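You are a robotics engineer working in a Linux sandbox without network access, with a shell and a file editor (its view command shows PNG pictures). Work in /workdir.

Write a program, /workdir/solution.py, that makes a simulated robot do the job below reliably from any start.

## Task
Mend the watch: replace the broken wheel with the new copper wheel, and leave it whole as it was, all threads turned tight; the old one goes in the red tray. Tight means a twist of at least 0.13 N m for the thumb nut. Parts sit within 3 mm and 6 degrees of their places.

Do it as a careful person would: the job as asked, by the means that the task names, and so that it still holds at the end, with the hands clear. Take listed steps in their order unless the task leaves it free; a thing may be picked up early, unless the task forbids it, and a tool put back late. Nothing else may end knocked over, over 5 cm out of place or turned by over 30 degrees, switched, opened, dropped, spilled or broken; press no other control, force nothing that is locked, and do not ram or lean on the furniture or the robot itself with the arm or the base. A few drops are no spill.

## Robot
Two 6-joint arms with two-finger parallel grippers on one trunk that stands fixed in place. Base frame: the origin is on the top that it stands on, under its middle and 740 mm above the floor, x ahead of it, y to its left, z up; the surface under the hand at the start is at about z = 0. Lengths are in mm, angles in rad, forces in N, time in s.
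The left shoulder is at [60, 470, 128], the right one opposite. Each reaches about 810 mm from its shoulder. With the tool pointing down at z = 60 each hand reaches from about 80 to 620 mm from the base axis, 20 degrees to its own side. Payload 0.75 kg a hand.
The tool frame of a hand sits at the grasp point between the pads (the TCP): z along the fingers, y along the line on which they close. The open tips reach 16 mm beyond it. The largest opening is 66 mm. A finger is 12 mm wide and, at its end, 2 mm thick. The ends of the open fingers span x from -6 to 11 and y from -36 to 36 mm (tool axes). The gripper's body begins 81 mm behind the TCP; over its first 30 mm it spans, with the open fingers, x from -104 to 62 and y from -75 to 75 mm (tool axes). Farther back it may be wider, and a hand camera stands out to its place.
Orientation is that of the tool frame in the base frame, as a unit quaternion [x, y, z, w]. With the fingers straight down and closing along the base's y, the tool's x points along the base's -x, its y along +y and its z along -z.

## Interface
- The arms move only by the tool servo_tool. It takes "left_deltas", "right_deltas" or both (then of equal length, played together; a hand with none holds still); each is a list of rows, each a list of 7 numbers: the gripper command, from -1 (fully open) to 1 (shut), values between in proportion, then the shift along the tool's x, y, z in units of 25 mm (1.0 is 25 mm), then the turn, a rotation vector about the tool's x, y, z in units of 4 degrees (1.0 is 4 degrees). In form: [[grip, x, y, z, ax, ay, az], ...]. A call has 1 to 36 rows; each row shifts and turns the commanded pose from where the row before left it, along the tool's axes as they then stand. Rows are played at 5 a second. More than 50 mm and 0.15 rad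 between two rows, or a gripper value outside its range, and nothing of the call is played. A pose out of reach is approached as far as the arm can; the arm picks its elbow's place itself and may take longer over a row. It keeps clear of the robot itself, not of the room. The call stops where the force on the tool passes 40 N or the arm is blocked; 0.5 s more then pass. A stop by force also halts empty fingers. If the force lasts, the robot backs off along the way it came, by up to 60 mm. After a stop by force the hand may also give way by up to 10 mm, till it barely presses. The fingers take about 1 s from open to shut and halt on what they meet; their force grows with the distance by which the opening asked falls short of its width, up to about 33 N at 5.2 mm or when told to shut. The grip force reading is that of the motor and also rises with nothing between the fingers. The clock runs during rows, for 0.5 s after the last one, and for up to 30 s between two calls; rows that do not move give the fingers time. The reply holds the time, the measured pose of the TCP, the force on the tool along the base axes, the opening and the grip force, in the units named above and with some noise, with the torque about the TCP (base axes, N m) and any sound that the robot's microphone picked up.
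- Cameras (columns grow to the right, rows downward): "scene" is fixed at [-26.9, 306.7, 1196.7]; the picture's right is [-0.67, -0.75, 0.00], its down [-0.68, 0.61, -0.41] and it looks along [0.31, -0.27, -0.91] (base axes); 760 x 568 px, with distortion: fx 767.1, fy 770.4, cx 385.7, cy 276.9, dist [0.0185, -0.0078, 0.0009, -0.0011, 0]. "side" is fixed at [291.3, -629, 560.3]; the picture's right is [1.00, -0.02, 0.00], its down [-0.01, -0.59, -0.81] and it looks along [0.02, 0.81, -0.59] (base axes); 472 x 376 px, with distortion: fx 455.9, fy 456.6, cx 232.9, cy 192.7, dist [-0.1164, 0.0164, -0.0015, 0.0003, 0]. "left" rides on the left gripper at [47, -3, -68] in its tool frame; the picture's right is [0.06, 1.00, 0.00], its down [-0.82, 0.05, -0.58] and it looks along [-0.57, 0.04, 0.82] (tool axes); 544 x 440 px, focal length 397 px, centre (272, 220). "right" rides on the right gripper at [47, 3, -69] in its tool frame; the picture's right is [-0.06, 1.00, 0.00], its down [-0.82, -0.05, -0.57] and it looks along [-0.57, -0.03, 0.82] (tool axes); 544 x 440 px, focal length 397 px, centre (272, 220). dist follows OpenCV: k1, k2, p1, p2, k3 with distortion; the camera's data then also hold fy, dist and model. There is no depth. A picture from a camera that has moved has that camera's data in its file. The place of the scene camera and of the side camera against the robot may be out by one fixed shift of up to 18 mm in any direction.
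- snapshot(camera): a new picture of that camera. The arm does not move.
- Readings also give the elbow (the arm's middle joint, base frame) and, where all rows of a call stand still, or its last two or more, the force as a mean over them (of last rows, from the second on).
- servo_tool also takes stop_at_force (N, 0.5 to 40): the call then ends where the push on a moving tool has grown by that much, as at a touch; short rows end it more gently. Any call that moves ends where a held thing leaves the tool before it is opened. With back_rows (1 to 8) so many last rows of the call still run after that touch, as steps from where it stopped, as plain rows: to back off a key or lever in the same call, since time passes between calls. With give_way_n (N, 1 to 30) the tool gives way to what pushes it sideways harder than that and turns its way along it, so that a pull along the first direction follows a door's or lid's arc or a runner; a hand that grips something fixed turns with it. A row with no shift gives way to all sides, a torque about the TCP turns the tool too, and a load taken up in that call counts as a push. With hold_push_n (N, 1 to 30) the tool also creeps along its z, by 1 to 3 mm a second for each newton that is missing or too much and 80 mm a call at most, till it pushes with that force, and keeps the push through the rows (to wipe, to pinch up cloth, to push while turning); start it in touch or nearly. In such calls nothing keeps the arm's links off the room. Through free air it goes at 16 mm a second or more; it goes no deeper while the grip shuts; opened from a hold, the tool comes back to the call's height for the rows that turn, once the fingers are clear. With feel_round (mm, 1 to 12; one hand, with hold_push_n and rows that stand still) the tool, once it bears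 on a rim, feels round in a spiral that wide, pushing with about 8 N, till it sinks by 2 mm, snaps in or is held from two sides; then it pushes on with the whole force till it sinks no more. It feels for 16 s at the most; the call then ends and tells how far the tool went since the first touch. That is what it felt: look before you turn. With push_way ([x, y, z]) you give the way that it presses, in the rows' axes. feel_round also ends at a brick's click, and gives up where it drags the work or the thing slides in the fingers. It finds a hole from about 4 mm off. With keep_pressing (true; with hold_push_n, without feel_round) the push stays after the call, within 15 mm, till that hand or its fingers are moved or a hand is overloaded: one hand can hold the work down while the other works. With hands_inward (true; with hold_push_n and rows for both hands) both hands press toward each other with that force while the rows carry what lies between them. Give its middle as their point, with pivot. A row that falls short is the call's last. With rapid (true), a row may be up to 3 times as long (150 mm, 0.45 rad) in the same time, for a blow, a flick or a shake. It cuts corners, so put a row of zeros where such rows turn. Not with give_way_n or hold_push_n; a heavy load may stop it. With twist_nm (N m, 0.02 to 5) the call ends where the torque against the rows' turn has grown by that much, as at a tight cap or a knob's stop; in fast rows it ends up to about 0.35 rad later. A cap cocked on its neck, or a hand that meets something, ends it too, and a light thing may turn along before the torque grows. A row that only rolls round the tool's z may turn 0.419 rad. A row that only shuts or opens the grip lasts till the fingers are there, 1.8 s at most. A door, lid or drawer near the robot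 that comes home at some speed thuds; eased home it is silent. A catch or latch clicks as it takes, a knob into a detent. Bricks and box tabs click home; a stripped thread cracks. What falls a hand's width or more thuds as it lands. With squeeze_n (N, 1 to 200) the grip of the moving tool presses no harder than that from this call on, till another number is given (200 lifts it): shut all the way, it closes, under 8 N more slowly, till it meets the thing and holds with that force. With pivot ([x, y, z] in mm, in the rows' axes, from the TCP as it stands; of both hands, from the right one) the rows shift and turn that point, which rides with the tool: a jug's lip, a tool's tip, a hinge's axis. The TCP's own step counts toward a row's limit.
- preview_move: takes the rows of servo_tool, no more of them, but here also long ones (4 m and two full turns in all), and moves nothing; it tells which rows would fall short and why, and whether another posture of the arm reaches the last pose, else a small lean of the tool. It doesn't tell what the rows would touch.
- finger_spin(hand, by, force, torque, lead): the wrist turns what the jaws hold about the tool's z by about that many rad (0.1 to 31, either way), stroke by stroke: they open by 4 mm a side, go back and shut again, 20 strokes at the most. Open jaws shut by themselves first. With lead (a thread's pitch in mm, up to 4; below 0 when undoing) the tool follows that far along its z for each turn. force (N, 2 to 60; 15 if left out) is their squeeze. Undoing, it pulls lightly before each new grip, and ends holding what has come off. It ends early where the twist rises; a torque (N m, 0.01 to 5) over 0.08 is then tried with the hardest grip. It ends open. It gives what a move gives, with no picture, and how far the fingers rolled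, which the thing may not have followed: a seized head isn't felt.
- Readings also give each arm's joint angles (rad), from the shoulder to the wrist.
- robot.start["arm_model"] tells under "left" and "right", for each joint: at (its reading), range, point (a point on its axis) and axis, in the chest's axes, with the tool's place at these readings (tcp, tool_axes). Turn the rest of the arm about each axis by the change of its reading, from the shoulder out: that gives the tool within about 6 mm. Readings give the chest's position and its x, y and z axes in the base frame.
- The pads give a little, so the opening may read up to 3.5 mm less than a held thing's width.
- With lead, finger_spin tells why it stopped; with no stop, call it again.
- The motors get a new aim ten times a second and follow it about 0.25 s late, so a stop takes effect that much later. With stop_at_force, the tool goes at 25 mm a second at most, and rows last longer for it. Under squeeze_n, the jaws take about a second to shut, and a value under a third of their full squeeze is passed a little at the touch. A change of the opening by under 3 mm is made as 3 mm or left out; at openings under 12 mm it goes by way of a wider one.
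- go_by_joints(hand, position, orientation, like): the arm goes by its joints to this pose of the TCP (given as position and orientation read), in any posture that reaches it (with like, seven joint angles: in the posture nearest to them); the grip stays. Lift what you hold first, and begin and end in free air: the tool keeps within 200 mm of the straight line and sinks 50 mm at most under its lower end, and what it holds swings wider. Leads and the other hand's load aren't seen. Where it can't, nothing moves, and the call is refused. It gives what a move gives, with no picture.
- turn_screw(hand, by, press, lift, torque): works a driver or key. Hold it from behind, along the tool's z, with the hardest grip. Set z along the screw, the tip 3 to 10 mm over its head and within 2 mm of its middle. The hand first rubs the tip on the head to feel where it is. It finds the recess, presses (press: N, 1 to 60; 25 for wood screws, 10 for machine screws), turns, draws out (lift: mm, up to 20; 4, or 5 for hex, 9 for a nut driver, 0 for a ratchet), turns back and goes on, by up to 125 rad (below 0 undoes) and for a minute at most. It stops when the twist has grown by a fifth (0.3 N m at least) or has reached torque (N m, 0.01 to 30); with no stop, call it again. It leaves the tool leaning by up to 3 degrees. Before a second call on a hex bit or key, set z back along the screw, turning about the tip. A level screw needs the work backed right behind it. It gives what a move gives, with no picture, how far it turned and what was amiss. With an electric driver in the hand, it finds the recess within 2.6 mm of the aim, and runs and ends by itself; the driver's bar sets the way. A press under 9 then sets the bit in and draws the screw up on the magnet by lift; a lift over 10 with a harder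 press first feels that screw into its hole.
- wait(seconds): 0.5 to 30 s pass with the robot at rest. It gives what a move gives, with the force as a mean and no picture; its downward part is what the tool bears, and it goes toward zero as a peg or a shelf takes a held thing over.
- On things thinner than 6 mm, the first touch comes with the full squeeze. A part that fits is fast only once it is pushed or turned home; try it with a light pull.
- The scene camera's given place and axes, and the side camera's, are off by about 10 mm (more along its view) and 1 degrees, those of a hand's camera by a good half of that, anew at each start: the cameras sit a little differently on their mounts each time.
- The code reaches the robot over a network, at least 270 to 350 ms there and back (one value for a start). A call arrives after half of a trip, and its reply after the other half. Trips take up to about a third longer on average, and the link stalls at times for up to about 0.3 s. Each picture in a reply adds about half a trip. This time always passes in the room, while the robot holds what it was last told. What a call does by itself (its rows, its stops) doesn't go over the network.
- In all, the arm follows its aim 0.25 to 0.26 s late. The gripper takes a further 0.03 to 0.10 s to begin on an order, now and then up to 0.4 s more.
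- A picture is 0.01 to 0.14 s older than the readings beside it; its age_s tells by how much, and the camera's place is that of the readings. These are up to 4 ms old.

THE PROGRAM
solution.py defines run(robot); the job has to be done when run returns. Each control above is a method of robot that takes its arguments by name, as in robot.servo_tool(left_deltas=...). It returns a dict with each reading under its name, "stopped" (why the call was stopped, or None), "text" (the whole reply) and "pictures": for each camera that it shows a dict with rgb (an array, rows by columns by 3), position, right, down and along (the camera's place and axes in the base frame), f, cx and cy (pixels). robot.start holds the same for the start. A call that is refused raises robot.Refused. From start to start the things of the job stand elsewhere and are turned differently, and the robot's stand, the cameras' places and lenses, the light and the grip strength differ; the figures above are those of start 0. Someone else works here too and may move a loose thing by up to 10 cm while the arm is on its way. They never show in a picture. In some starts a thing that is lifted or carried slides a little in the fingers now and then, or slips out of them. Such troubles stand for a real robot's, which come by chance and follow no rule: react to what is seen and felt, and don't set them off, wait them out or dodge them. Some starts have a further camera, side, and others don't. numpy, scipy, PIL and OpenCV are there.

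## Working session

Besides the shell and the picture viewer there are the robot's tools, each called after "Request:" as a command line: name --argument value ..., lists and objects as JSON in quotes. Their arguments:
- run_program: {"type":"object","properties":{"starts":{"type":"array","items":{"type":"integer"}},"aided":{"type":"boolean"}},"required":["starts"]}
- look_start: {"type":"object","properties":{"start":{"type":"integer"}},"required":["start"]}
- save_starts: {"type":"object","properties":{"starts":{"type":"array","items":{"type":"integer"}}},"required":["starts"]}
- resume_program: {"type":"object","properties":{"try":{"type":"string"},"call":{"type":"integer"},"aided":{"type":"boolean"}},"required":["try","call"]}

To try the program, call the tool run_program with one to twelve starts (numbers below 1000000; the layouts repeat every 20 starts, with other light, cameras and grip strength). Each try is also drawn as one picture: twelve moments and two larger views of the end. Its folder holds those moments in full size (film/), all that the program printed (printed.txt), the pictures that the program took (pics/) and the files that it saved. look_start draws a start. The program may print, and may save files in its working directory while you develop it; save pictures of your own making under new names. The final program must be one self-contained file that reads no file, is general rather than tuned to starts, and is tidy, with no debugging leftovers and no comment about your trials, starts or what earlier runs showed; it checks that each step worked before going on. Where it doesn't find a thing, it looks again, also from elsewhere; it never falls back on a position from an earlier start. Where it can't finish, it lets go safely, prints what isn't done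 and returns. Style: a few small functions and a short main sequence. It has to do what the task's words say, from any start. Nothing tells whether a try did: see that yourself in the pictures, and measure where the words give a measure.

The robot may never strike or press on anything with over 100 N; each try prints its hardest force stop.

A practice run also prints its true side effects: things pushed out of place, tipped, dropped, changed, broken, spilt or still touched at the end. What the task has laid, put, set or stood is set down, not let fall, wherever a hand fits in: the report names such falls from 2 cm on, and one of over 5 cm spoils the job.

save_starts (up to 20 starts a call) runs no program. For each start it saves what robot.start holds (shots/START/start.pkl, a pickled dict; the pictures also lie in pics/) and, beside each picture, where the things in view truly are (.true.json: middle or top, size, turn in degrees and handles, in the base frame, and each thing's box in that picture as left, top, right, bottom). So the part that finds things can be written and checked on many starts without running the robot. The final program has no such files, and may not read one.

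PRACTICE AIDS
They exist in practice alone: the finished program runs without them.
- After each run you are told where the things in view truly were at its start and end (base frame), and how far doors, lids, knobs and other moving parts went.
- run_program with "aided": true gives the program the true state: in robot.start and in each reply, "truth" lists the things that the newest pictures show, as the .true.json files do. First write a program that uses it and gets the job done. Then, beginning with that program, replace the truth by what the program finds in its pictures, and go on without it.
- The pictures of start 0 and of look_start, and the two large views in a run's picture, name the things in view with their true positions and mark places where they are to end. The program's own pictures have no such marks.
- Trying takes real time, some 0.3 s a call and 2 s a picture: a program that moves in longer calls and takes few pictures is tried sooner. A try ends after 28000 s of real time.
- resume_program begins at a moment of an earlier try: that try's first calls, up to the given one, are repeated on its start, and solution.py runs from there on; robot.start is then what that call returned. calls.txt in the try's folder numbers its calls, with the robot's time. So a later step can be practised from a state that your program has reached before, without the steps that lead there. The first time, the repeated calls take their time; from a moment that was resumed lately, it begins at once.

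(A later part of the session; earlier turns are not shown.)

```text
   sight 13 False [0. 0. 0. 0. 0. 0.]
copper wheel [([182.0, -109.0, 9.0], 20.0, 0)]
15  r t27 tips [-145.06 -118.49  129.08] lean [-0.45 -0.21] yaw -0.3 cmd- [-0.88 -0.5   3.44] F [3.3, 9.2, 1.1] Tz -0.01 o 66.0 0.0 
[([182.0, -109.0, 9.0], 20.0, 0)]
copper wheel [([182.0, -109.0, 9.0], 20.0, 0)]
17  r t29 tips [-144.12 -118.36   51.62] lean [ 0.51 -0.6 ] yaw -0.3 cmd- [-1.54  0.21 -4.06] F [0.5, 0.7, 4.2] Tz 0.01 o 66.0 0.1 
[([182.0, -109.0, 9.0], 20.0, 0)]
red tray [([378.0, -290.0, 10.0], -90.0, 0)]
20  r t35 tips [  47.23 -301.02  131.17] lean [ 0.46 -0.63] yaw -0.3 cmd- [3.08 1.25 1.27] F [-5.9, -3.4, -3.5] Tz 0.03 o 66.0 0.0 
[([378.0, -290.0, 10.0], -90.0, 0)]
red tray [([378.0, -290.0, 10.0], -90.0, 0)]
22  r t37 tips [  51.03 -299.24   56.33] lean [ 0.59 -0.64] yaw -0.2 cmd- [-0.18 -0.16 -3.93] F [0.6, 0.3, 3.1] Tz 0.01 o 66.0 0.1 
[([378.0, -290.0, 10.0], -90.0, 0)]

start 13: the program ran to its end; ended at 43 s after 26 calls; force stops 0; side effects: none; picture: runs/014_start13/film.png
truly, at the start (base frame, mm): brass centre wheel middle [318.0, 60.0, 27.0], turned -90.0 degrees; copper wheel middle [332.0, -76.0, 9.0], turned -5.0 degrees; small steel wheel middle [298.0, 25.0, 21.0], turned 71.0 degrees; dial ring middle [318.0, 60.0, 36.0], turned -90.0 degrees; short hour hand middle [309.0, 44.0, 46.0], turned 150.0 degrees; long minute hand middle [343.0, 60.0, 56.0], turned -90.0 degrees; thumb nut middle [354.0, -2.0, 45.0], turned -90.0 degrees; thumb nut middle [354.0, 122.0, 45.0], turned -90.0 degrees; thumb nut middle [246.0, 60.0, 45.0], turned -90.0 degrees; centre cap middle [318.0, 60.0, 68.0], turned -90.0 degrees; broken wheel middle [307.0, 103.0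, 21.0], turned -66.0 degrees; watch scrap top [278.0, -206.0, 4.0], turned -70.0 degrees; red tray middle [278.0, -206.0, 10.0], turned -70.0 degrees; watch case middle [358.0, 60.0, 38.0], turned -90.0 degrees; leaflet middle [609.0, 74.0, 133.0], turned -88.0 degrees; green lead middle [286.0, 540.0, 2.0]
truly, at the end (base frame, mm): brass centre wheel middle [318.0, 60.0, 27.0], turned -90.0 degrees; copper wheel middle [332.0, -76.0, 9.0], turned -5.0 degrees; small steel wheel middle [298.0, 25.0, 21.0], turned 71.0 degrees; dial ring middle [318.0, 60.0, 36.0], turned -90.0 degrees; short hour hand middle [309.0, 44.0, 46.0], turned 150.0 degrees; long minute hand middle [343.0, 60.0, 56.0], turned -90.0 degrees; thumb nut middle [354.0, -2.0, 45.0], turned -90.0 degrees; thumb nut middle [354.0, 122.0, 45.0], turned -90.0 degrees; thumb nut middle [246.0, 60.0, 45.0], turned -90.0 degrees; centre cap middle [318.0, 60.0, 68.0], turned -90.0 degrees; broken wheel middle [307.0, 103.0, 21.0], turned -66.0 degrees; watch scrap top [278.0, -206.0, 4.0], turned -70.0 degrees; green lead middle [286.0, 540.0, 2.0]; red tray middle [278.0, -206.0, 10.0], turned -70.0 degrees
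True [ 1.05 -0.26  1.1  -0.    0.01 -0.01]
True [-2.48 -1.19 -2.68 -0.01  0.01  0.01]
1 rest l t3 tips [ -1.93 438.36 192.17] lean [-0.74  0.23] yaw 0.2 cmd- [ 3.65  1.37 -0.33] F [7.7, 0.1, 2.7] Tz 0.04 o 66.1 0.0 
3 rest r t6 tips [  -3.49 -557.9   186.88] lean [0.7  0.19] yaw -0.0 cmd- [ 5.15 -1.87  4.97] F [-5.5, 1.1, -1.5] Tz -0.03 o 66.1 0.2 
6  l t11 tips [-24.36  53.17 132.61] lean [-0.46 -0.53] yaw -44.9 cmd- [4.58 1.58 0.26] F [-5.5, 7.0, -2.7] Tz 0.03 o 66.1 0.0 
   sight 6 True [ 3.81  3.8  -0.44  1.63  0.68 -0.27]
8  l t14 tips [-38.13  39.61 102.52] lean [-0.71 -0.87] yaw 20.2 cmd- [-1.44 -0.14 -4.77] F [0.9, -2.2, 3.1] Tz -0.01 o 66.1 0.1 
   sight 8 True [-0.11 -0.07 -0.25  0.12 -0.07 -0.03]
11  r t22 tips [-21.79 -55.24 136.24] lean [ 0.45 -0.24] yaw 44.7 cmd- [ 1.93  0.45 -2.71] F [-6.9, -13.9, -3.6] Tz -0.01 o 66.1 0.1 
   sight 11 True [ 4.06  1.35 -1.66 -2.05 -2.86  0.12]
13  r t25 tips [-36.93 -39.88 100.2 ] lean [ 0.34 -0.44] yaw -20.0 cmd- [-2.85  0.27 -1.67] F [3.3, 5.5, 3.2] Tz 0.02 o 66.1 0.1 
   sight 13 True [-0.17 -0.28  0.1  -0.02 -0.17 -0.08]
copper wheel [([332.0, -76.0, 9.0], -5.0, 0)]
15  r t28 tips [   6.15 -133.22  127.86] lean [-0.35  0.16] yaw -0.4 cmd- [-2.21 -2.83  5.26] F [7.3, 11.3, -0.5] Tz -0.03 o 66.1 0.1 
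[([332.0, -76.0, 9.0], -5.0, 0)]
copper wheel [([332.0, -76.0, 9.0], -5.0, 0)]
17  r t30 tips [   6.43 -132.54   54.42] lean [ 1.04 -0.75] yaw -0.0 cmd- [-1.88 -2.59 -6.39] F [1.5, 1.1, 3.8] Tz 0.03 o 66.1 0.0 
[([332.0, -76.0, 9.0], -5.0, 0)]
red tray [([278.0, -206.0, 10.0], -70.0, 0)]
20  r t35 tips [ -49.9  -265.55  128.66] lean [0.14 0.02] yaw -0.0 cmd- [-0.05 -0.36  3.61] F [6.0, 7.2, 1.4] Tz -0.01 o 66.1 0.1 
[([278.0, -206.0, 10.0], -70.0, 0)]
red tray [([278.0, -206.0, 10.0], -70.0, 0)]
22  r t37 tips [ -48.41 -263.53   56.66] lean [ 1.13 -0.6 ] yaw 0.2 cmd- [-1.01 -1.57 -4.47] F [0.5, 0.2, 3.2] Tz 0.02 o 66.1 0.0 
[([278.0, -206.0, 10.0], -70.0, 0)]

start 15: the program ran to its end; ended at 42 s after 26 calls; force stops 0; side effects: none; picture: runs/014_start15/film.png
truly, at the start (base frame, mm): brass centre wheel middle [318.0, 60.0, 27.0], turned -90.0 degrees; copper wheel middle [279.0, -90.0, 9.0], turned -174.0 degrees; small steel wheel middle [298.0, 25.0, 21.0], turned 71.0 degrees; dial ring middle [318.0, 60.0, 36.0], turned -90.0 degrees; short hour hand middle [309.0, 44.0, 46.0], turned 150.0 degrees; long minute hand middle [343.0, 60.0, 56.0], turned -90.0 degrees; thumb nut middle [354.0, -2.0, 45.0], turned -90.0 degrees; thumb nut middle [354.0, 122.0, 45.0], turned -90.0 degrees; thumb nut middle [246.0, 60.0, 45.0], turned -90.0 degrees; centre cap middle [318.0, 60.0, 68.0], turned -90.0 degrees; broken wheel middle [307.0, 103.0, 21.0], turned -66.0 degrees; watch scrap top [378.0, -240.0, 4.0], turned -90.0 degrees; red tray middle [378.0, -240.0, 10.0], turned -90.0 degrees; watch case middle [358.0, 60.0, 38.0], turned -90.0 degrees; leaflet middle [628.0, 91.0, 133.0], turned -88.0 degrees
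truly, at the end (base frame, mm): brass centre wheel middle [318.0, 60.0, 27.0], turned -90.0 degrees; copper wheel middle [279.0, -90.0, 9.0], turned -174.0 degrees; small steel wheel middle [298.0, 25.0, 21.0], turned 71.0 degrees; dial ring middle [318.0, 60.0, 36.0], turned -90.0 degrees; short hour hand middle [309.0, 44.0, 46.0], turned 150.0 degrees; long minute hand middle [343.0, 60.0, 56.0], turned -90.0 degrees; thumb nut middle [354.0, -2.0, 45.0], turned -90.0 degrees; thumb nut middle [354.0, 122.0, 45.0], turned -90.0 degrees; thumb nut middle [246.0, 60.0, 45.0], turned -90.0 degrees; centre cap middle [318.0, 60.0, 68.0], turned -90.0 degrees; broken wheel middle [307.0, 103.0, 21.0], turned -66.0 degrees; watch scrap top [378.0, -240.0, 4.0], turned -90.0 degrees; green lead middle [286.0, 540.0, 2.0]; green plug middle [407.0, 518.0, 6.0], turned -90.0 degrees; green plug middle [407.0, 562.0, 6.0], turned -90.0 degrees; green plug middle [407.0, 603.0, 6.0], turned -90.0 degrees
False [0. 0. 0. 0. 0. 0.]
True [ 5.36  1.11  2.93  0.01 -0.   -0.  ]
1 rest l t3 tips [  2.82 438.75 191.49] lean [-0.57 -0.13] yaw -0.1 cmd- [-1.05  1.07  0.37] F [2.3, 0.0, 3.5] Tz 0.04 o 65.9 0.1 
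3 rest r t6 tips [   1.46 -558.85  188.82] lean [0.94 0.  ] yaw 0.1 cmd- [ 0.25 -0.87  3.07] F [4.9, -0.7, 2.7] Tz -0.01 o 65.9 0.0 
6  l t10 tips [-21.85  54.77 134.08] lean [-0.62 -0.27] yaw -44.7 cmd- [ 1.98 -0.02 -1.24] F [-4.1, 6.5, -2.6] Tz 0.02 o 65.9 0.0 
   sight 6 True [-3.88 10.56 -0.93  0.51  0.51  1.03]
8  l t14 tips [-38.81  39.02 102.02] lean [-0.62 -0.63] yaw 20.2 cmd- [-0.81  0.47 -4.14] F [-0.4, 1.5, 2.9] Tz -0.01 o 65.9 0.0 
   sight 8 False [0. 0. 0. 0. 0. 0.]
11  r t21 tips [-20.2  -56.74 133.11] lean [ 0.19 -0.36] yaw 45.1 cmd- [0.33 1.86 0.39] F [-7.3, -12.4, -3.4] Tz 0.0 o 65.9 0.1 
   sight 11 True [-1.06  3.2  -0.38  0.69 -0.02 -3.17]
13  r t25 tips [-37.79 -39.54 103.  ] lean [ 0.66 -0.44] yaw -20.0 cmd- [-1.97 -0.13 -4.48] F [-2.8, -7.6, -0.4] Tz 0.0 o 65.9 0.1 
   sight 13 True [-0.35 -1.19  0.04 -0.01 -0.08  0.06]
copper wheel [([279.0, -90.0, 9.0], -174.0, 0)]
15  r t27 tips [ -47.04 -149.65  127.39] lean [-0.56  0.12] yaw -0.4 cmd- [-1.92 -0.46  5.48] F [5.8, 9.6, 1.6] Tz -0.03 o 65.9 0.1 
[([279.0, -90.0, 9.0], -174.0, 0)]
copper wheel [([279.0, -90.0, 9.0], -174.0, 0)]
17  r t29 tips [ -46.48 -148.76   53.45] lean [ 0.77 -0.62] yaw -0.4 cmd- [-1.98 -0.42 -5.55] F [0.9, 0.4, 3.4] Tz 0.03 o 65.9 0.1 
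[([279.0, -90.0, 9.0], -174.0, 0)]
red tray [([378.0, -240.0, 10.0], -90.0, 0)]
20  r t34 tips [  49.92 -297.83  130.18] lean [0.18 0.15] yaw -0.4 cmd- [ 0.18 -2.01  2.42] F [8.0, 5.5, 1.1] Tz -0.01 o 65.9 0.0 
[([378.0, -240.0, 10.0], -90.0, 0)]
red tray [([378.0, -240.0, 10.0], -90.0, 0)]
22  r t36 tips [  50.27 -297.96   58.08] lean [ 0.98 -0.92] yaw -0.4 cmd- [ 0.55 -1.39 -5.42] F [0.9, 1.1, 4.3] Tz -0.02 o 65.9 0.0 
[([378.0, -240.0, 10.0], -90.0, 0)]

start 17: the program ran to its end; ended at 44 s after 26 calls; force stops 0; side effects: none; picture: runs/014_start17/film.png
truly, at the start (base frame, mm): brass centre wheel middle [368.0, 60.0, 27.0], turned -90.0 degrees; copper wheel middle [249.0, -147.0, 9.0], turned -116.0 degrees; small steel wheel middle [348.0, 25.0, 21.0], turned 71.0 degrees; dial ring middle [368.0, 60.0, 36.0], turned -90.0 degrees; short hour hand middle [359.0, 44.0, 46.0], turned 150.0 degrees; long minute hand middle [393.0, 60.0, 56.0], turned -90.0 degrees; thumb nut middle [404.0, -2.0, 45.0], turned -90.0 degrees; thumb nut middle [404.0, 122.0, 45.0], turned -90.0 degrees; thumb nut middle [296.0, 60.0, 45.0], turned -90.0 degrees; centre cap middle [368.0, 60.0, 68.0], turned -90.0 degrees; broken wheel middle [357.0, 103.0, 21.0], turned -66.0 degrees; watch scrap top [422.0, -115.0, 4.0], turned 65.0 degrees; red tray middle [422.0, -115.0, 10.0], turned 65.0 degrees; watch case middle [408.0, 60.0, 38.0], turned -90.0 degrees; leaflet middle [663.0, 109.0, 133.0], turned -91.0 degrees; green plug middle [457.0, 518.0, 6.0], turned -90.0 degrees
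truly, at the end (base frame, mm): brass centre wheel middle [368.0, 60.0, 27.0], turned -90.0 degrees; copper wheel middle [249.0, -147.0, 9.0], turned -116.0 degrees; small steel wheel middle [348.0, 25.0, 21.0], turned 71.0 degrees; dial ring middle [368.0, 60.0, 36.0], turned -90.0 degrees; short hour hand middle [359.0, 44.0, 46.0], turned 150.0 degrees; long minute hand middle [393.0, 60.0, 56.0], turned -90.0 degrees; thumb nut middle [404.0, -2.0, 45.0], turned -90.0 degrees; thumb nut middle [404.0, 122.0, 45.0], turned -90.0 degrees; thumb nut middle [296.0, 60.0, 45.0], turned -90.0 degrees; centre cap middle [368.0, 60.0, 68.0], turned -90.0 degrees; broken wheel middle [357.0, 103.0, 21.0], turned -66.0 degrees; watch scrap top [422.0, -115.0, 4.0], turned 65.0 degrees; green lead middle [336.0, 540.0, 2.0]; green lead middle [336.0, 625.0, 2.0]; green plug middle [457.0, 518.0, 6.0], turned -90.0 degrees; green plug middle [457.0, 562.0, 6.0], turned -90.0 degrees
True [ 0.07 -4.93  5.62 -0.   -0.   -0.  ]
True [-1.89 -2.92  2.19 -0.01 -0.    0.01]
1 rest l t3 tips [-48.58 438.1  191.91] lean [-0.38 -0.02] yaw -0.1 cmd- [ 0.35  1.77 -0.03] F [6.9, 0.3, 2.2] Tz 0.0 o 66.0 0.0 
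3 rest r t6 tips [ -48.32 -560.86  189.79] lean [0.6 0.1] yaw 0.1 cmd- [0.05 1.03 2.07] F [1.6, 0.6, 1.8] Tz 0.0 o 66.0 0.0 
6  l t10 tips [-19.46  55.4  134.59] lean [-0.46 -0.48] yaw -44.7 cmd- [-0.32 -0.6  -1.56] F [-6.1, 8.2, -2.4] Tz 0.01 o 66.0 0.0 
   sight 6 True [ 1.53  1.   -1.79  0.91  0.05  2.64]
8  l t14 tips [-37.39  39.17 103.27] lean [-0.59 -0.92] yaw 19.9 cmd- [-2.04  0.4  -5.27] F [0.9, -1.4, 2.9] Tz 0.0 o 66.0 0.1 
   sight 8 True [-0.35  1.   -0.31  0.16 -0.01  0.01]
11  r t22 tips [-17.86 -54.03 138.39] lean [ 0.57 -0.5 ] yaw 44.9 cmd- [-1.99 -0.78 -4.77] F [-9.1, -14.0, -4.5] Tz 0.01 o 66.0 0.1 
   sight 11 True [ 0.16 -0.1  -1.55  0.15  0.57  1.24]
13  r t25 tips [-38.86 -41.01  86.22] lean [-0.83  0.27] yaw -20.1 cmd- [-1.11  0.98 12.43] F [10.4, 17.7, 2.6] Tz 0.02 o 66.0 0.0 
   sight 13 True [ 0.47 -0.3   0.73  0.03 -0.02  0.04]
copper wheel [([249.0, -147.0, 9.0], -116.0, 0)]
15  r t28 tips [-126.66 -203.73  130.54] lean [-0.26 -0.25] yaw -0.5 cmd- [-2.26 -3.17  1.99] F [3.9, 8.0, 0.9] Tz -0.03 o 66.0 0.1 
[([249.0, -147.0, 9.0], -116.0, 0)]
copper wheel [([249.0, -147.0, 9.0], -116.0, 0)]
17  r t30 tips [-126.33 -204.86   51.72] lean [ 0.88 -0.77] yaw -0.0 cmd- [-2.09 -1.15 -4.27] F [-0.1, 0.6, 3.8] Tz 0.01 o 66.0 0.0 
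[([249.0, -147.0, 9.0], -116.0, 0)]
red tray [([422.0, -115.0, 10.0], 65.0, 0)]
20  r t35 tips [  44.41 -176.6   135.85] lean [ 0.36 -0.41] yaw -0.1 cmd- [-0.22  1.75 -2.59] F [-8.2, -7.1, -3.1] Tz -0.01 o 66.0 0.0 
[([422.0, -115.0, 10.0], 65.0, 0)]
red tray [([422.0, -115.0, 10.0], 65.0, 0)]
22  r t37 tips [  45.96 -175.06   59.88] lean [ 0.6  -0.61] yaw -0.1 cmd- [-1.29  0.78 -6.61] F [1.1, 0.9, 3.9] Tz -0.02 o 66.0 0.0 
[([422.0, -115.0, 10.0], 65.0, 0)]
```

```bash
cd /workdir; ls; ls dev runs; wc -l dev/*.py; cat dev/core.py
```

```text
dev
pics
runs
shots
solution.py
start0
v
dev:
an1.py
an2.py
an3.py
an4.py
base0.py
core.py
crop.py
devlog.py
e1.py
e10.py
e2.py
e3.py
e4.py
e5.py
e6.py
e7.py
e8.py
e9.py
g.npy
kin.py
mk.py
mounts.pkl
poses.pkl
sheet.py
t1.py
t2.py
t3.py
t4.py
t5.py
t6.py
t7.py
tools.py
v0.py
x_common.py

runs:
002_start0
003_start0
003_start7
004_start0
004_start11
004_start5
004_start7
005_start0
005_start7
006_start0
007_start0
008_start0
009_start0
010_start0
011_start0
012_start0
013_start0
014_start1
014_start10
014_start12
014_start13
014_start15
014_start17
014_start2
014_start3
014_start4
014_start6
014_start8
014_start9
   14 dev/an1.py
   13 dev/an2.py
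   33 dev/an3.py
   21 dev/an4.py
   42 dev/base0.py
  445 dev/core.py
   16 dev/crop.py
   50 dev/devlog.py
   37 dev/e1.py
   20 dev/e10.py
   34 dev/e2.py
   31 dev/e3.py
   19 dev/e4.py
   40 dev/e5.py
   45 dev/e6.py
   18 dev/e7.py
   27 dev/e8.py
   39 dev/e9.py
   23 dev/kin.py
    9 dev/mk.py
   29 dev/sheet.py
   19 dev/t1.py
   20 dev/t2.py
   23 dev/t3.py
   69 dev/t4.py
    9 dev/t5.py
   14 dev/t6.py
   16 dev/t7.py
   43 dev/tools.py
   93 dev/v0.py
   24 dev/x_common.py
 1335 total
from collections import namedtuple

import cv2
import numpy as np
from numpy.linalg import inv, norm
from scipy.ndimage import gaussian_filter1d
from scipy.spatial.transform import Rotation

# ---------------------------------------------------------------- geometry

UP = np.array([0.0, 0.0, 1.0])


def pose(position=(0, 0, 0), turn=(0, 0, 0)):
    """A 4 x 4 pose from a position and a rotation vector or matrix."""
    out = np.eye(4)
    turn = np.asarray(turn, float)
    out[:3, :3] = turn if turn.ndim == 2 else cv2.Rodrigues(turn)[0]
    out[:3, 3] = position
    return out


def place(frame, points):
    return np.asarray(points, float) @ frame[:3, :3].T + frame[:3, 3]


def gap(a, b):
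    """Shift and rotation vector that lead from pose a to pose b, in their common axes."""
    return np.r_[b[:3, 3] - a[:3, 3], Rotation.from_matrix(b[:3, :3] @ a[:3, :3].T).as_rotvec()]


def nudged(frame, step):
    return pose(frame[:3, 3] + step[:3], cv2.Rodrigues(np.asarray(step[3:], float))[0] @ frame[:3, :3])


def raised(frame, height):
    return pose((0, 0, height)) @ frame


def polar(radius, degrees, z=0.0):
    angle = np.radians(degrees)
    return np.stack(np.broadcast_arrays(radius * np.cos(angle), radius * np.sin(angle), z), -1)


def upright(position, degrees=0.0):
    return pose(position, UP * np.radians(degrees))


def heading(frame):
    return np.degrees(np.arctan2(frame[1, 0], frame[0, 0]))


def lean(frame):
    return np.degrees(np.arccos(np.clip(frame[2, 2], -1, 1)))


def wrap(degrees, period=360.0):
    return (degrees + period / 2) % period - period / 2


TIP = 16.0
HAND_DOWN = pose((0, 0, TIP), np.diag([-1.0, 1.0, -1.0]))


def pointing_down(tips, degrees):
    """The tool with its axis upright, its fingertips at tips and its camera looking towards degrees."""
    return upright(tips, degrees) @ HAND_DOWN


# ---------------------------------------------------------------- pictures

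BRIGHT = np.array([1, 1, 1]) / 3
WARM = np.array([0.7, 0.0, -0.7])
BLUE = -WARM
GREEN = np.array([-0.8, 1.0, -0.2])


class View:
    """A picture and the pose of the camera that took it."""

    def __init__(self, picture, camera):
        self.rgb = picture["rgb"]
        self.camera = camera
        self.lens = np.array([[picture["f"], 0, picture["cx"] - 0.5],
                              [0, picture.get("fy", picture["f"]), picture["cy"] - 0.5], [0, 0, 1.0]])
        self.dist = np.array(picture.get("dist", np.zeros(5)), float)
        self.log = cv2.GaussianBlur(np.log(self.rgb.astype(np.float32) + 12), (0, 0), 0.6)
        self.blind = np.ones(self.rgb.shape[:2], np.uint8)
        self.blind[3:-3, 3:-3] = 0

    def project(self, points):
        local = (np.asarray(points, float) - self.camera[:3, 3]) @ self.camera[:3, :3]
        depth = np.maximum(local[..., 2], 5.0)
        x, y = local[..., 0] / depth, local[..., 1] / depth
        if self.dist.any():
            k1, k2, p1, p2, k3 = self.dist
            r2 = np.minimum(x * x + y * y, 1.0)
            scale = 1 + r2 * (k1 + r2 * (k2 + r2 * k3))
            x, y = (x * scale + 2 * p1 * x * y + p2 * (r2 + 2 * x * x),
                    y * scale + 2 * p2 * x * y + p1 * (r2 + 2 * y * y))
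        return np.stack([self.lens[0, 0] * x + self.lens[0, 2], self.lens[1, 1] * y + self.lens[1, 2]], -1)

    def sample(self, pixels, image=None):
        pixels = np.clip(pixels, -9, 9999).astype(np.float32)
        return cv2.remap(self.log if image is None else image, pixels[..., 0], pixels[..., 1],
                         cv2.INTER_LINEAR, borderMode=cv2.BORDER_REPLICATE)

    def sees(self, pixels):
        rows, columns = self.blind.shape
        return self.blind[np.clip(pixels[..., 1], 0, rows - 1).round().astype(int),
                          np.clip(pixels[..., 0], 0, columns - 1).round().astype(int)] == 0

    def hide(self, points, margin=3):
        """Leave out the part of the picture that the hull of these points covers."""
        hull = cv2.convexHull(np.clip(self.project(points), -3000, 3000).astype(np.int32))
        cv2.fillConvexPoly(self.blind, hull, 1)
        if margin:
            cv2.polylines(self.blind, [hull], True, 1, 2 * margin)


def camera_of(picture):
    axes = np.array([picture["right"], picture["down"], picture["along"]]).T
    return pose(picture["position"], Rotation.from_matrix(axes).as_matrix())


class Curve:
    """Points on an edge, with its direction, the way across it, and what changes on that way.

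    change is a weighting of the log colours that rises across the edge, "line" for a dark
    line, or "any" for any change of colour.
    """

    def __init__(self, points, along, across, change):
        self.points, self.along, self.across = np.broadcast_arrays(points, along, across)
        self.change = change

    def only(self, keep):
        return Curve(self.points[keep], self.along[keep], self.across[keep], self.change)


def circle(radius, z, change, count=60, centre=(0, 0)):
    degrees = (np.arange(count) + 0.5) * 360 / count
    return Curve(polar(radius, degrees, z) + [*centre[:2], 0], polar(1, degrees + 90), polar(1, degrees), change)


def lines(starts, ends, change, count, across=None):
    starts, ends = np.atleast_2d(starts, ends)
    share = (np.arange(count) + 0.5) / count
    points = (starts[:, None] + share[:, None] * (ends - starts)[:, None]).reshape(-1, 3)
    along = np.repeat((ends - starts) / norm(ends - starts, axis=1)[:, None], count, 0)
    return Curve(points, along, np.cross(along, UP) if across is None else np.asarray(across, float), change)


def find_edges(view, frame, curve, reach):
    """Search across a curve for its edge. Gives its visible points, their finds, normals and success."""
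    curve = curve.only(view.sees(view.project(place(frame, curve.points))))
    if not len(curve.points):
        return np.zeros((0, 3)), np.zeros((0, 2)), np.zeros((0, 2)), np.zeros(0, bool)
    at = view.project(place(frame, curve.points))
    normal = (view.project(place(frame, curve.points + 0.1 * curve.along)) - at)[:, ::-1] * [1, -1]
    normal /= norm(normal, axis=1)[:, None] + 1e-12
    outward = view.project(place(frame, curve.points + 0.1 * curve.across)) - at
    normal *= np.where((normal * outward).sum(1) < 0, -1, 1)[:, None]
    steps = np.arange(-reach - 3, reach + 3.01, 0.5)
    profile = view.sample(at[:, None] + steps[:, None] * normal[:, None])
    if isinstance(curve.change, np.ndarray):
        strength = 2 * gaussian_filter1d(profile @ curve.change, 2, axis=1, order=1)
    elif curve.change == "line":
        strength = 4 * gaussian_filter1d(profile @ BRIGHT, 2, axis=1, order=2)
    else:
        strength = 1.2 * norm(gaussian_filter1d(profile, 2, axis=1, order=1), axis=-1)
    strength, steps = strength[:, 5:-5], steps[5:-5]
    before, here, after = strength[:, :-2], strength[:, 1:-1], strength[:, 2:]
    score = np.minimum(here, 0.15) * np.exp(-0.5 * (steps[1:-1] / reach) ** 2) * (here >= before) * (here > after)
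    best = np.arange(len(at)), score.argmax(1)
    bend = np.minimum(before[best] - 2 * here[best] + after[best], -1e-9)
    offset = steps[1:-1][best[1]] + np.clip(0.25 * (before[best] - after[best]) / bend, -0.5, 0.5)
    return curve.points, at + offset[:, None] * normal, normal, score[best] > 0.012


Fit = namedtuple("Fit", "pose share count doubt")


def spread(*sigmas):
    return np.diag(np.hstack(sigmas) ** 2.0)


def staged(shape, *reaches):
    return [(shape if callable(shape) else lambda eye: shape, reach) for reach in reaches]


def fit(view, stages, guess, doubt):
    """Fit a shape's edges to a picture.

    Each stage is a shape and the reach of its search in pixels. A shape gives its curves as seen
    from an eye point in its own frame. doubt is the covariance of guess (mm and rad). Gives the pose, the share of the visible edge points that agree
    with it, their number, and the doubt that is left.
    """
    step, stiffness = np.zeros(6), inv(doubt)
    for shape, reach in stages:
        frame = nudged(guess, step)
        curves = shape(place(inv(frame), view.camera[:3, 3]))
        points, finds, normals, found = map(np.concatenate, zip(*(find_edges(view, frame, c, reach) for c in curves)))
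        if found.sum() < 6:
            return Fit(guess, 0.0, 0, doubt)

        def misses(trial):
            return ((view.project(place(nudged(guess, trial), points)) - finds) * normals).sum(1)

        miss = misses(step)
        slope = np.array([misses(step + 1e-4 * axis) - miss for axis in np.eye(6)]).T / 1e-4
        for turn in range(5):
            weight = found / (1 + (miss / max(0.4, reach / (2 + 2 * turn))) ** 2)
            left = inv(slope.T @ (slope * weight[:, None]) + stiffness)
            step = step - left @ (slope.T @ (weight * miss) + stiffness @ step)
            miss = misses(step)
    agree = found & (abs(miss) < 1.0)
    return Fit(nudged(guess, step), agree.mean(), int(agree.sum()), left)


# ---------------------------------------------------------------- shapes

def finger_corners(opening, side):
    """Tip corners (near, far, outer) and two points up the finger (far inner, near outer)."""
    return (np.array([[8.2, 0, TIP], [-1.6, 0, TIP], [8.2, 2, TIP], [-17.9, 4.55, -29], [16.4, 19.3, -24]])
            + [0, opening / 2, 0]) * [1, side, 1]


def finger_edges(opening):
    curves = []
    for side in (1, -1):
        near, far, outer, far_up, outer_up = finger_corners(opening, side)
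        curves += [lines(near + 0.12 * (far - near), far + 0.12 * (near - far), BRIGHT, 14, (0, -side, 0)),
                   lines(far + 0.05 * (far_up - far), far_up, BRIGHT, 25, (0, -side, 0)),
                   lines(outer + 0.05 * (outer_up - outer), outer_up, BRIGHT, 25, (1, side, 0))]
    return curves


def finger_hull(opening, side):
    near, far, outer, far_up, outer_up = finger_corners(opening, side)
    return np.array([near, far, outer, far + 1.4 * (far_up - far), outer + 1.4 * (outer_up - outer)])


def dial_ticks(degrees, inner, outer, count):
    return lines(polar(inner, degrees, 40), polar(outer, degrees, 40), "line", count)


DIAL_RIMS = [circle(86, 40, -BRIGHT, 180), circle(40, 40, BRIGHT, 90)]
DIAL_HOURS = [dial_ticks(np.arange(30, 360, 30), 74, 78.5, 5)]
DIAL_PRINT = DIAL_HOURS + [circle(42, 40, "line", 90), circle(60, 40, "line", 150), circle(83, 40, "line", 120),
                           dial_ticks(np.arange(0, 360, 6), 79.8, 81.5, 2)]
DIAL_NEAR = staged(DIAL_RIMS + DIAL_HOURS, 12, 6) + staged(DIAL_PRINT, 3, 2, 1.5)
DIAL_FAR = staged(DIAL_RIMS, 40, 30, 20, 10) + staged(DIAL_RIMS + DIAL_HOURS, 20, 20) + DIAL_NEAR


# ---------------------------------------------------------------- arms

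class Trouble(Exception):
    """A step did not work."""


JOINTS = [0, 1, 3, 4, 5, 6]
FRICTION = np.array([2.6, 12, 7.5, 3.2, 5, 5]) * 1e-3
ROLL = 2.95
LEVERS = np.array([500, 500, 400, 200, 200, 30.0])


class Arm:
    """One arm, steered in the frame of the watch.

    The joints' readings are off, so every sight of the watch refits their offsets and the
    arm's place. The joints also stick, so precise moves end with a fading shake.
    """

    def __init__(self, robot, side, watch):
        self.robot, self.side = robot, side
        start = robot.start
        model = start["arm_model"][side]
        chest = np.array(start["chest position"])
        self.signs = np.ones(6) if side == "left" else np.array([-1, 1, 1, -1, 1, -1])
        self.rest = np.array(model["at"])[JOINTS] * self.signs
        self.pivots = np.array(model["point"])[JOINTS] + chest
        self.axes = np.array(model["axis"])[JOINTS] * self.signs[:, None]
        self.axes /= norm(self.axes, axis=1)[:, None]
        self.tool_at_rest = pose(model["tcp"] + chest, Rotation.from_matrix(np.array(model["tool_axes"]).T).as_matrix())
        self.joints = self.rest
        self.note(start)
        self.command = self.tool_at_rest
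        self.sag = np.array([0, 6e-3, 1e-3, 0, 0, 0])
        self.grip = -1.0
        self.base = inv(watch)
        self.offsets = np.zeros(6)
        self.doubt = spread([0.035] * 6, 15, 15, 2, 0.003, 0.003, 0.04, [0.008] * 3)
        self.given_mount = inv(self.reading) @ camera_of(start["pictures"][side])
        self.mount = self.given_mount

    # -- kinematics

    def forward(self, joints, slopes=False):
        frame, axes, pivots = np.eye(4), [], []
        for axis, pivot, angle in zip(self.axes, self.pivots, joints - self.rest):
            axes.append(frame[:3, :3] @ axis)
            pivots.append(place(frame, pivot))
            turn = cv2.Rodrigues(axis * angle)[0]
            frame = frame @ pose(pivot - turn @ pivot, turn)
        frame = frame @ self.tool_at_rest
        return (frame, np.hstack([np.cross(axes, frame[:3, 3] - pivots), axes]).T) if slopes else frame

    def inverse(self, goal, joints):
        for _ in range(40):
            frame, slopes = self.forward(joints, True)
            step = np.linalg.solve(slopes, gap(frame, goal))
            joints = joints + step * min(1.0, 0.3 / (abs(step).max() + 1e-12))
            joints[2] = max(joints[2], 0.02)
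            if abs(step).max() < 1e-6:
                break
        return joints

    def joints_for(self, tool):
        """The readings at which the tool truly has this pose."""
        return self.inverse(inv(self.base) @ tool, self.joints + self.offsets) - self.offsets

    @property
    def tool(self):
        return self.base @ self.forward(self.joints + self.offsets)

    # -- readings and pictures

    def note(self, reply):
        side = self.side
        self.reply = reply
        self.reading = pose(reply[side + "_position"], Rotation.from_quat(reply[side + "_orientation"]).as_matrix())
        coarse = np.array(reply[side + "_joint angles"])[JOINTS] * self.signs
        frame, slopes = self.forward(coarse, True)
        weight = np.array([15, 15, 15, 1500, 1500, 1500.0])
        self.joints = coarse + np.linalg.lstsq(np.vstack([slopes * weight[:, None], 1500 * np.eye(6)]),
                                               np.r_[gap(frame, self.reading) * weight, np.zeros(6)], rcond=None)[0]
        self.opening = reply[side + "_opening"]

    def find_mount(self, picture):
        """Fix where the camera sits on the hand from the outline of the open fingers."""
        view = View(picture, self.given_mount)
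        tips = pose((0, 0, TIP))
        curves = [Curve(c.points - TIP * UP, c.along, c.across, c.change) for c in finger_edges(self.opening)]
        tries = [fit(view, staged(curves, 20, 12, 6, 3, 2), pose((x, y, TIP + z)), spread([4] * 3, [.007] * 3))
                 for x, y, z in [(0, 0, 0), (5, 0, 3), (-5, 0, -3), (0, 4, 0), (0, -4, 0), (-5, 0, 8), (5, 0, -8)]]
        seen, share = max(tries, key=lambda found: found.count)[:2]
        if share > 0.7:
            self.mount = tips @ inv(seen) @ self.given_mount
        return share > 0.7

    def look(self):
        picture = self.robot.snapshot(camera=self.side)["pictures"][self.side]
        view = View(picture, self.tool @ self.mount)
        for side in (1, -1):
            view.hide(place(self.tool, finger_hull(self.opening, side)))
        return view

    def corrected(self, change):
        """Joint offsets, base and camera mount after this change of them."""
        about_tips = pose((0, 0, TIP), change[12:]) @ pose((0, 0, -TIP))
        return self.offsets + change[:6], pose(change[6:9], change[9:12]) @ self.base, about_tips @ self.mount

    def sight(self, view, stages, least=60):
        """Find the watch in a view, by stages of (shape, reaches), and correct the arm's errors by it."""
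        def apparent(change):
            offsets, base, mount = self.corrected(change)
            return gap(np.eye(4), view.camera @ inv(base @ self.forward(self.joints + offsets) @ mount))

        doubt = self.doubt + spread([0.001] * 6, 0.7, 0.7, 0.1, 0, 0, 0.004, [0] * 3)
        slope = np.array([apparent(1e-5 * axis) for axis in np.eye(15)]).T / 1e-5
        expected = slope @ doubt @ slope.T
        seen = fit(view, stages, np.eye(4), expected)
        if seen.count < least or seen.share < 0.5:
            return False
        gain = doubt @ slope.T @ inv(expected)
        self.doubt = doubt - gain @ (expected - seen.doubt) @ gain.T
        change = np.zeros(15)
        for _ in range(3):
            change += gain @ (gap(np.eye(4), seen.pose) - apparent(change))
        self.offsets, self.base, self.mount = self.corrected(change)
        view.camera = self.tool @ self.mount
        return True

    # -- motion

    def play(self, commands, **options):
        """Send the commanded pose through these poses, one a row."""
        for first in range(0, len(commands), 36):
            rows = []
            for goal in commands[first:first + 36]:
                step = gap(np.eye(4), inv(self.command) @ goal)
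                rows.append(np.r_[self.grip, step[:3] / 25, np.degrees(step[3:]) / 4].round(7).tolist())
                self.command = goal
            self.note(self.robot.servo_tool(**{self.side + "_deltas": rows}, **options))
            if self.reply["stopped"] or any("out of reach" in key for key in self.reply):
                self.command = self.forward(self.joints - self.sag)
                return False
        return True

    def go(self, tool, stride=20.0):
        """Move straight to a pose, give or take some millimetres, rolling the way the wrist allows."""
        first, last = self.inverse(self.command, self.joints), self.joints_for(tool) - self.sag
        last[5] = np.clip(wrap(last[5], 2 * np.pi), -ROLL, ROLL)
        start, step = self.command, gap(self.command, self.forward(np.r_[last[:5], first[5] + last[0] - first[0]]))
        rows = int(max(norm(step[:3]) / stride, (norm(step[3:]) + abs(last[5] - first[5] - last[0] + first[0])) / 0.13)) + 1
        commands, joints = [], first
        for share in np.linspace(0, 1, rows + 1)[1:]:
            joints = self.inverse(nudged(start, step * share), joints)
            roll = share * (last[5] - first[5] - last[0] + first[0])
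            commands.append(self.forward(joints + [0, 0, 0, 0, 0, roll]))
        return self.play(commands + commands[-1:])

    def roll(self, to, opening, stride=0.41, shift=(0, 0, 0), **options):
        """Set the fingers, roll the wrist joint alone to this angle (rising undoes a nut), then shift."""
        self.grip = 1 - opening / 33
        turn = to - self.inverse(self.command, self.joints)[5]
        commands = [self.command @ pose(turn=-UP * angle) for angle in np.linspace(0, turn, int(abs(turn) / stride) + 2)]
        return self.play(commands + [pose(shift) @ commands[-1]], **options)

    def glide(self, tool, free=True, **options):
        """Move straight and gently, leading each joint by its friction. Free moves refit the sag."""
        start, first, goal = self.tool, self.joints, self.joints_for(tool)
        step = gap(start, tool)
        way = np.sign(goal - first) * (abs(goal - first) * LEVERS > 0.2)
        lead = way * FRICTION - self.sag
        before = self.inverse(self.command, first)
        aims = [before + share * (first + lead - 0.25 * way * FRICTION - before) for share in (0.7, 1)]
        for share in np.sin(np.linspace(0, np.pi / 2, 7 + int(norm(step[:3]) / 6))[1:]):
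            aims.append(self.joints_for(nudged(start, step * share)) + lead - way * FRICTION * max(0, 0.25 - share / 2))
        done = self.play([self.forward(aim) for aim in aims + [aims[-1], goal - self.sag]], **options)
        if done and free:
            self.sag = self.sag + 0.5 * abs(way) * np.clip(self.joints - goal, -0.012, 0.012)
        return done

    def settle(self, tool, tolerance=0.6, tries=4):
        for _ in range(tries):
            self.glide(tool)
            miss = gap(self.tool, tool)
            if norm(miss[:2]) < tolerance and abs(miss[2]) < 2 * tolerance:
                break

    def set_opening(self, width, rows=1, **options):
        self.grip = float(np.clip(1 - width / 33, -1, 1))
        self.play([self.command] * rows, **options)
```

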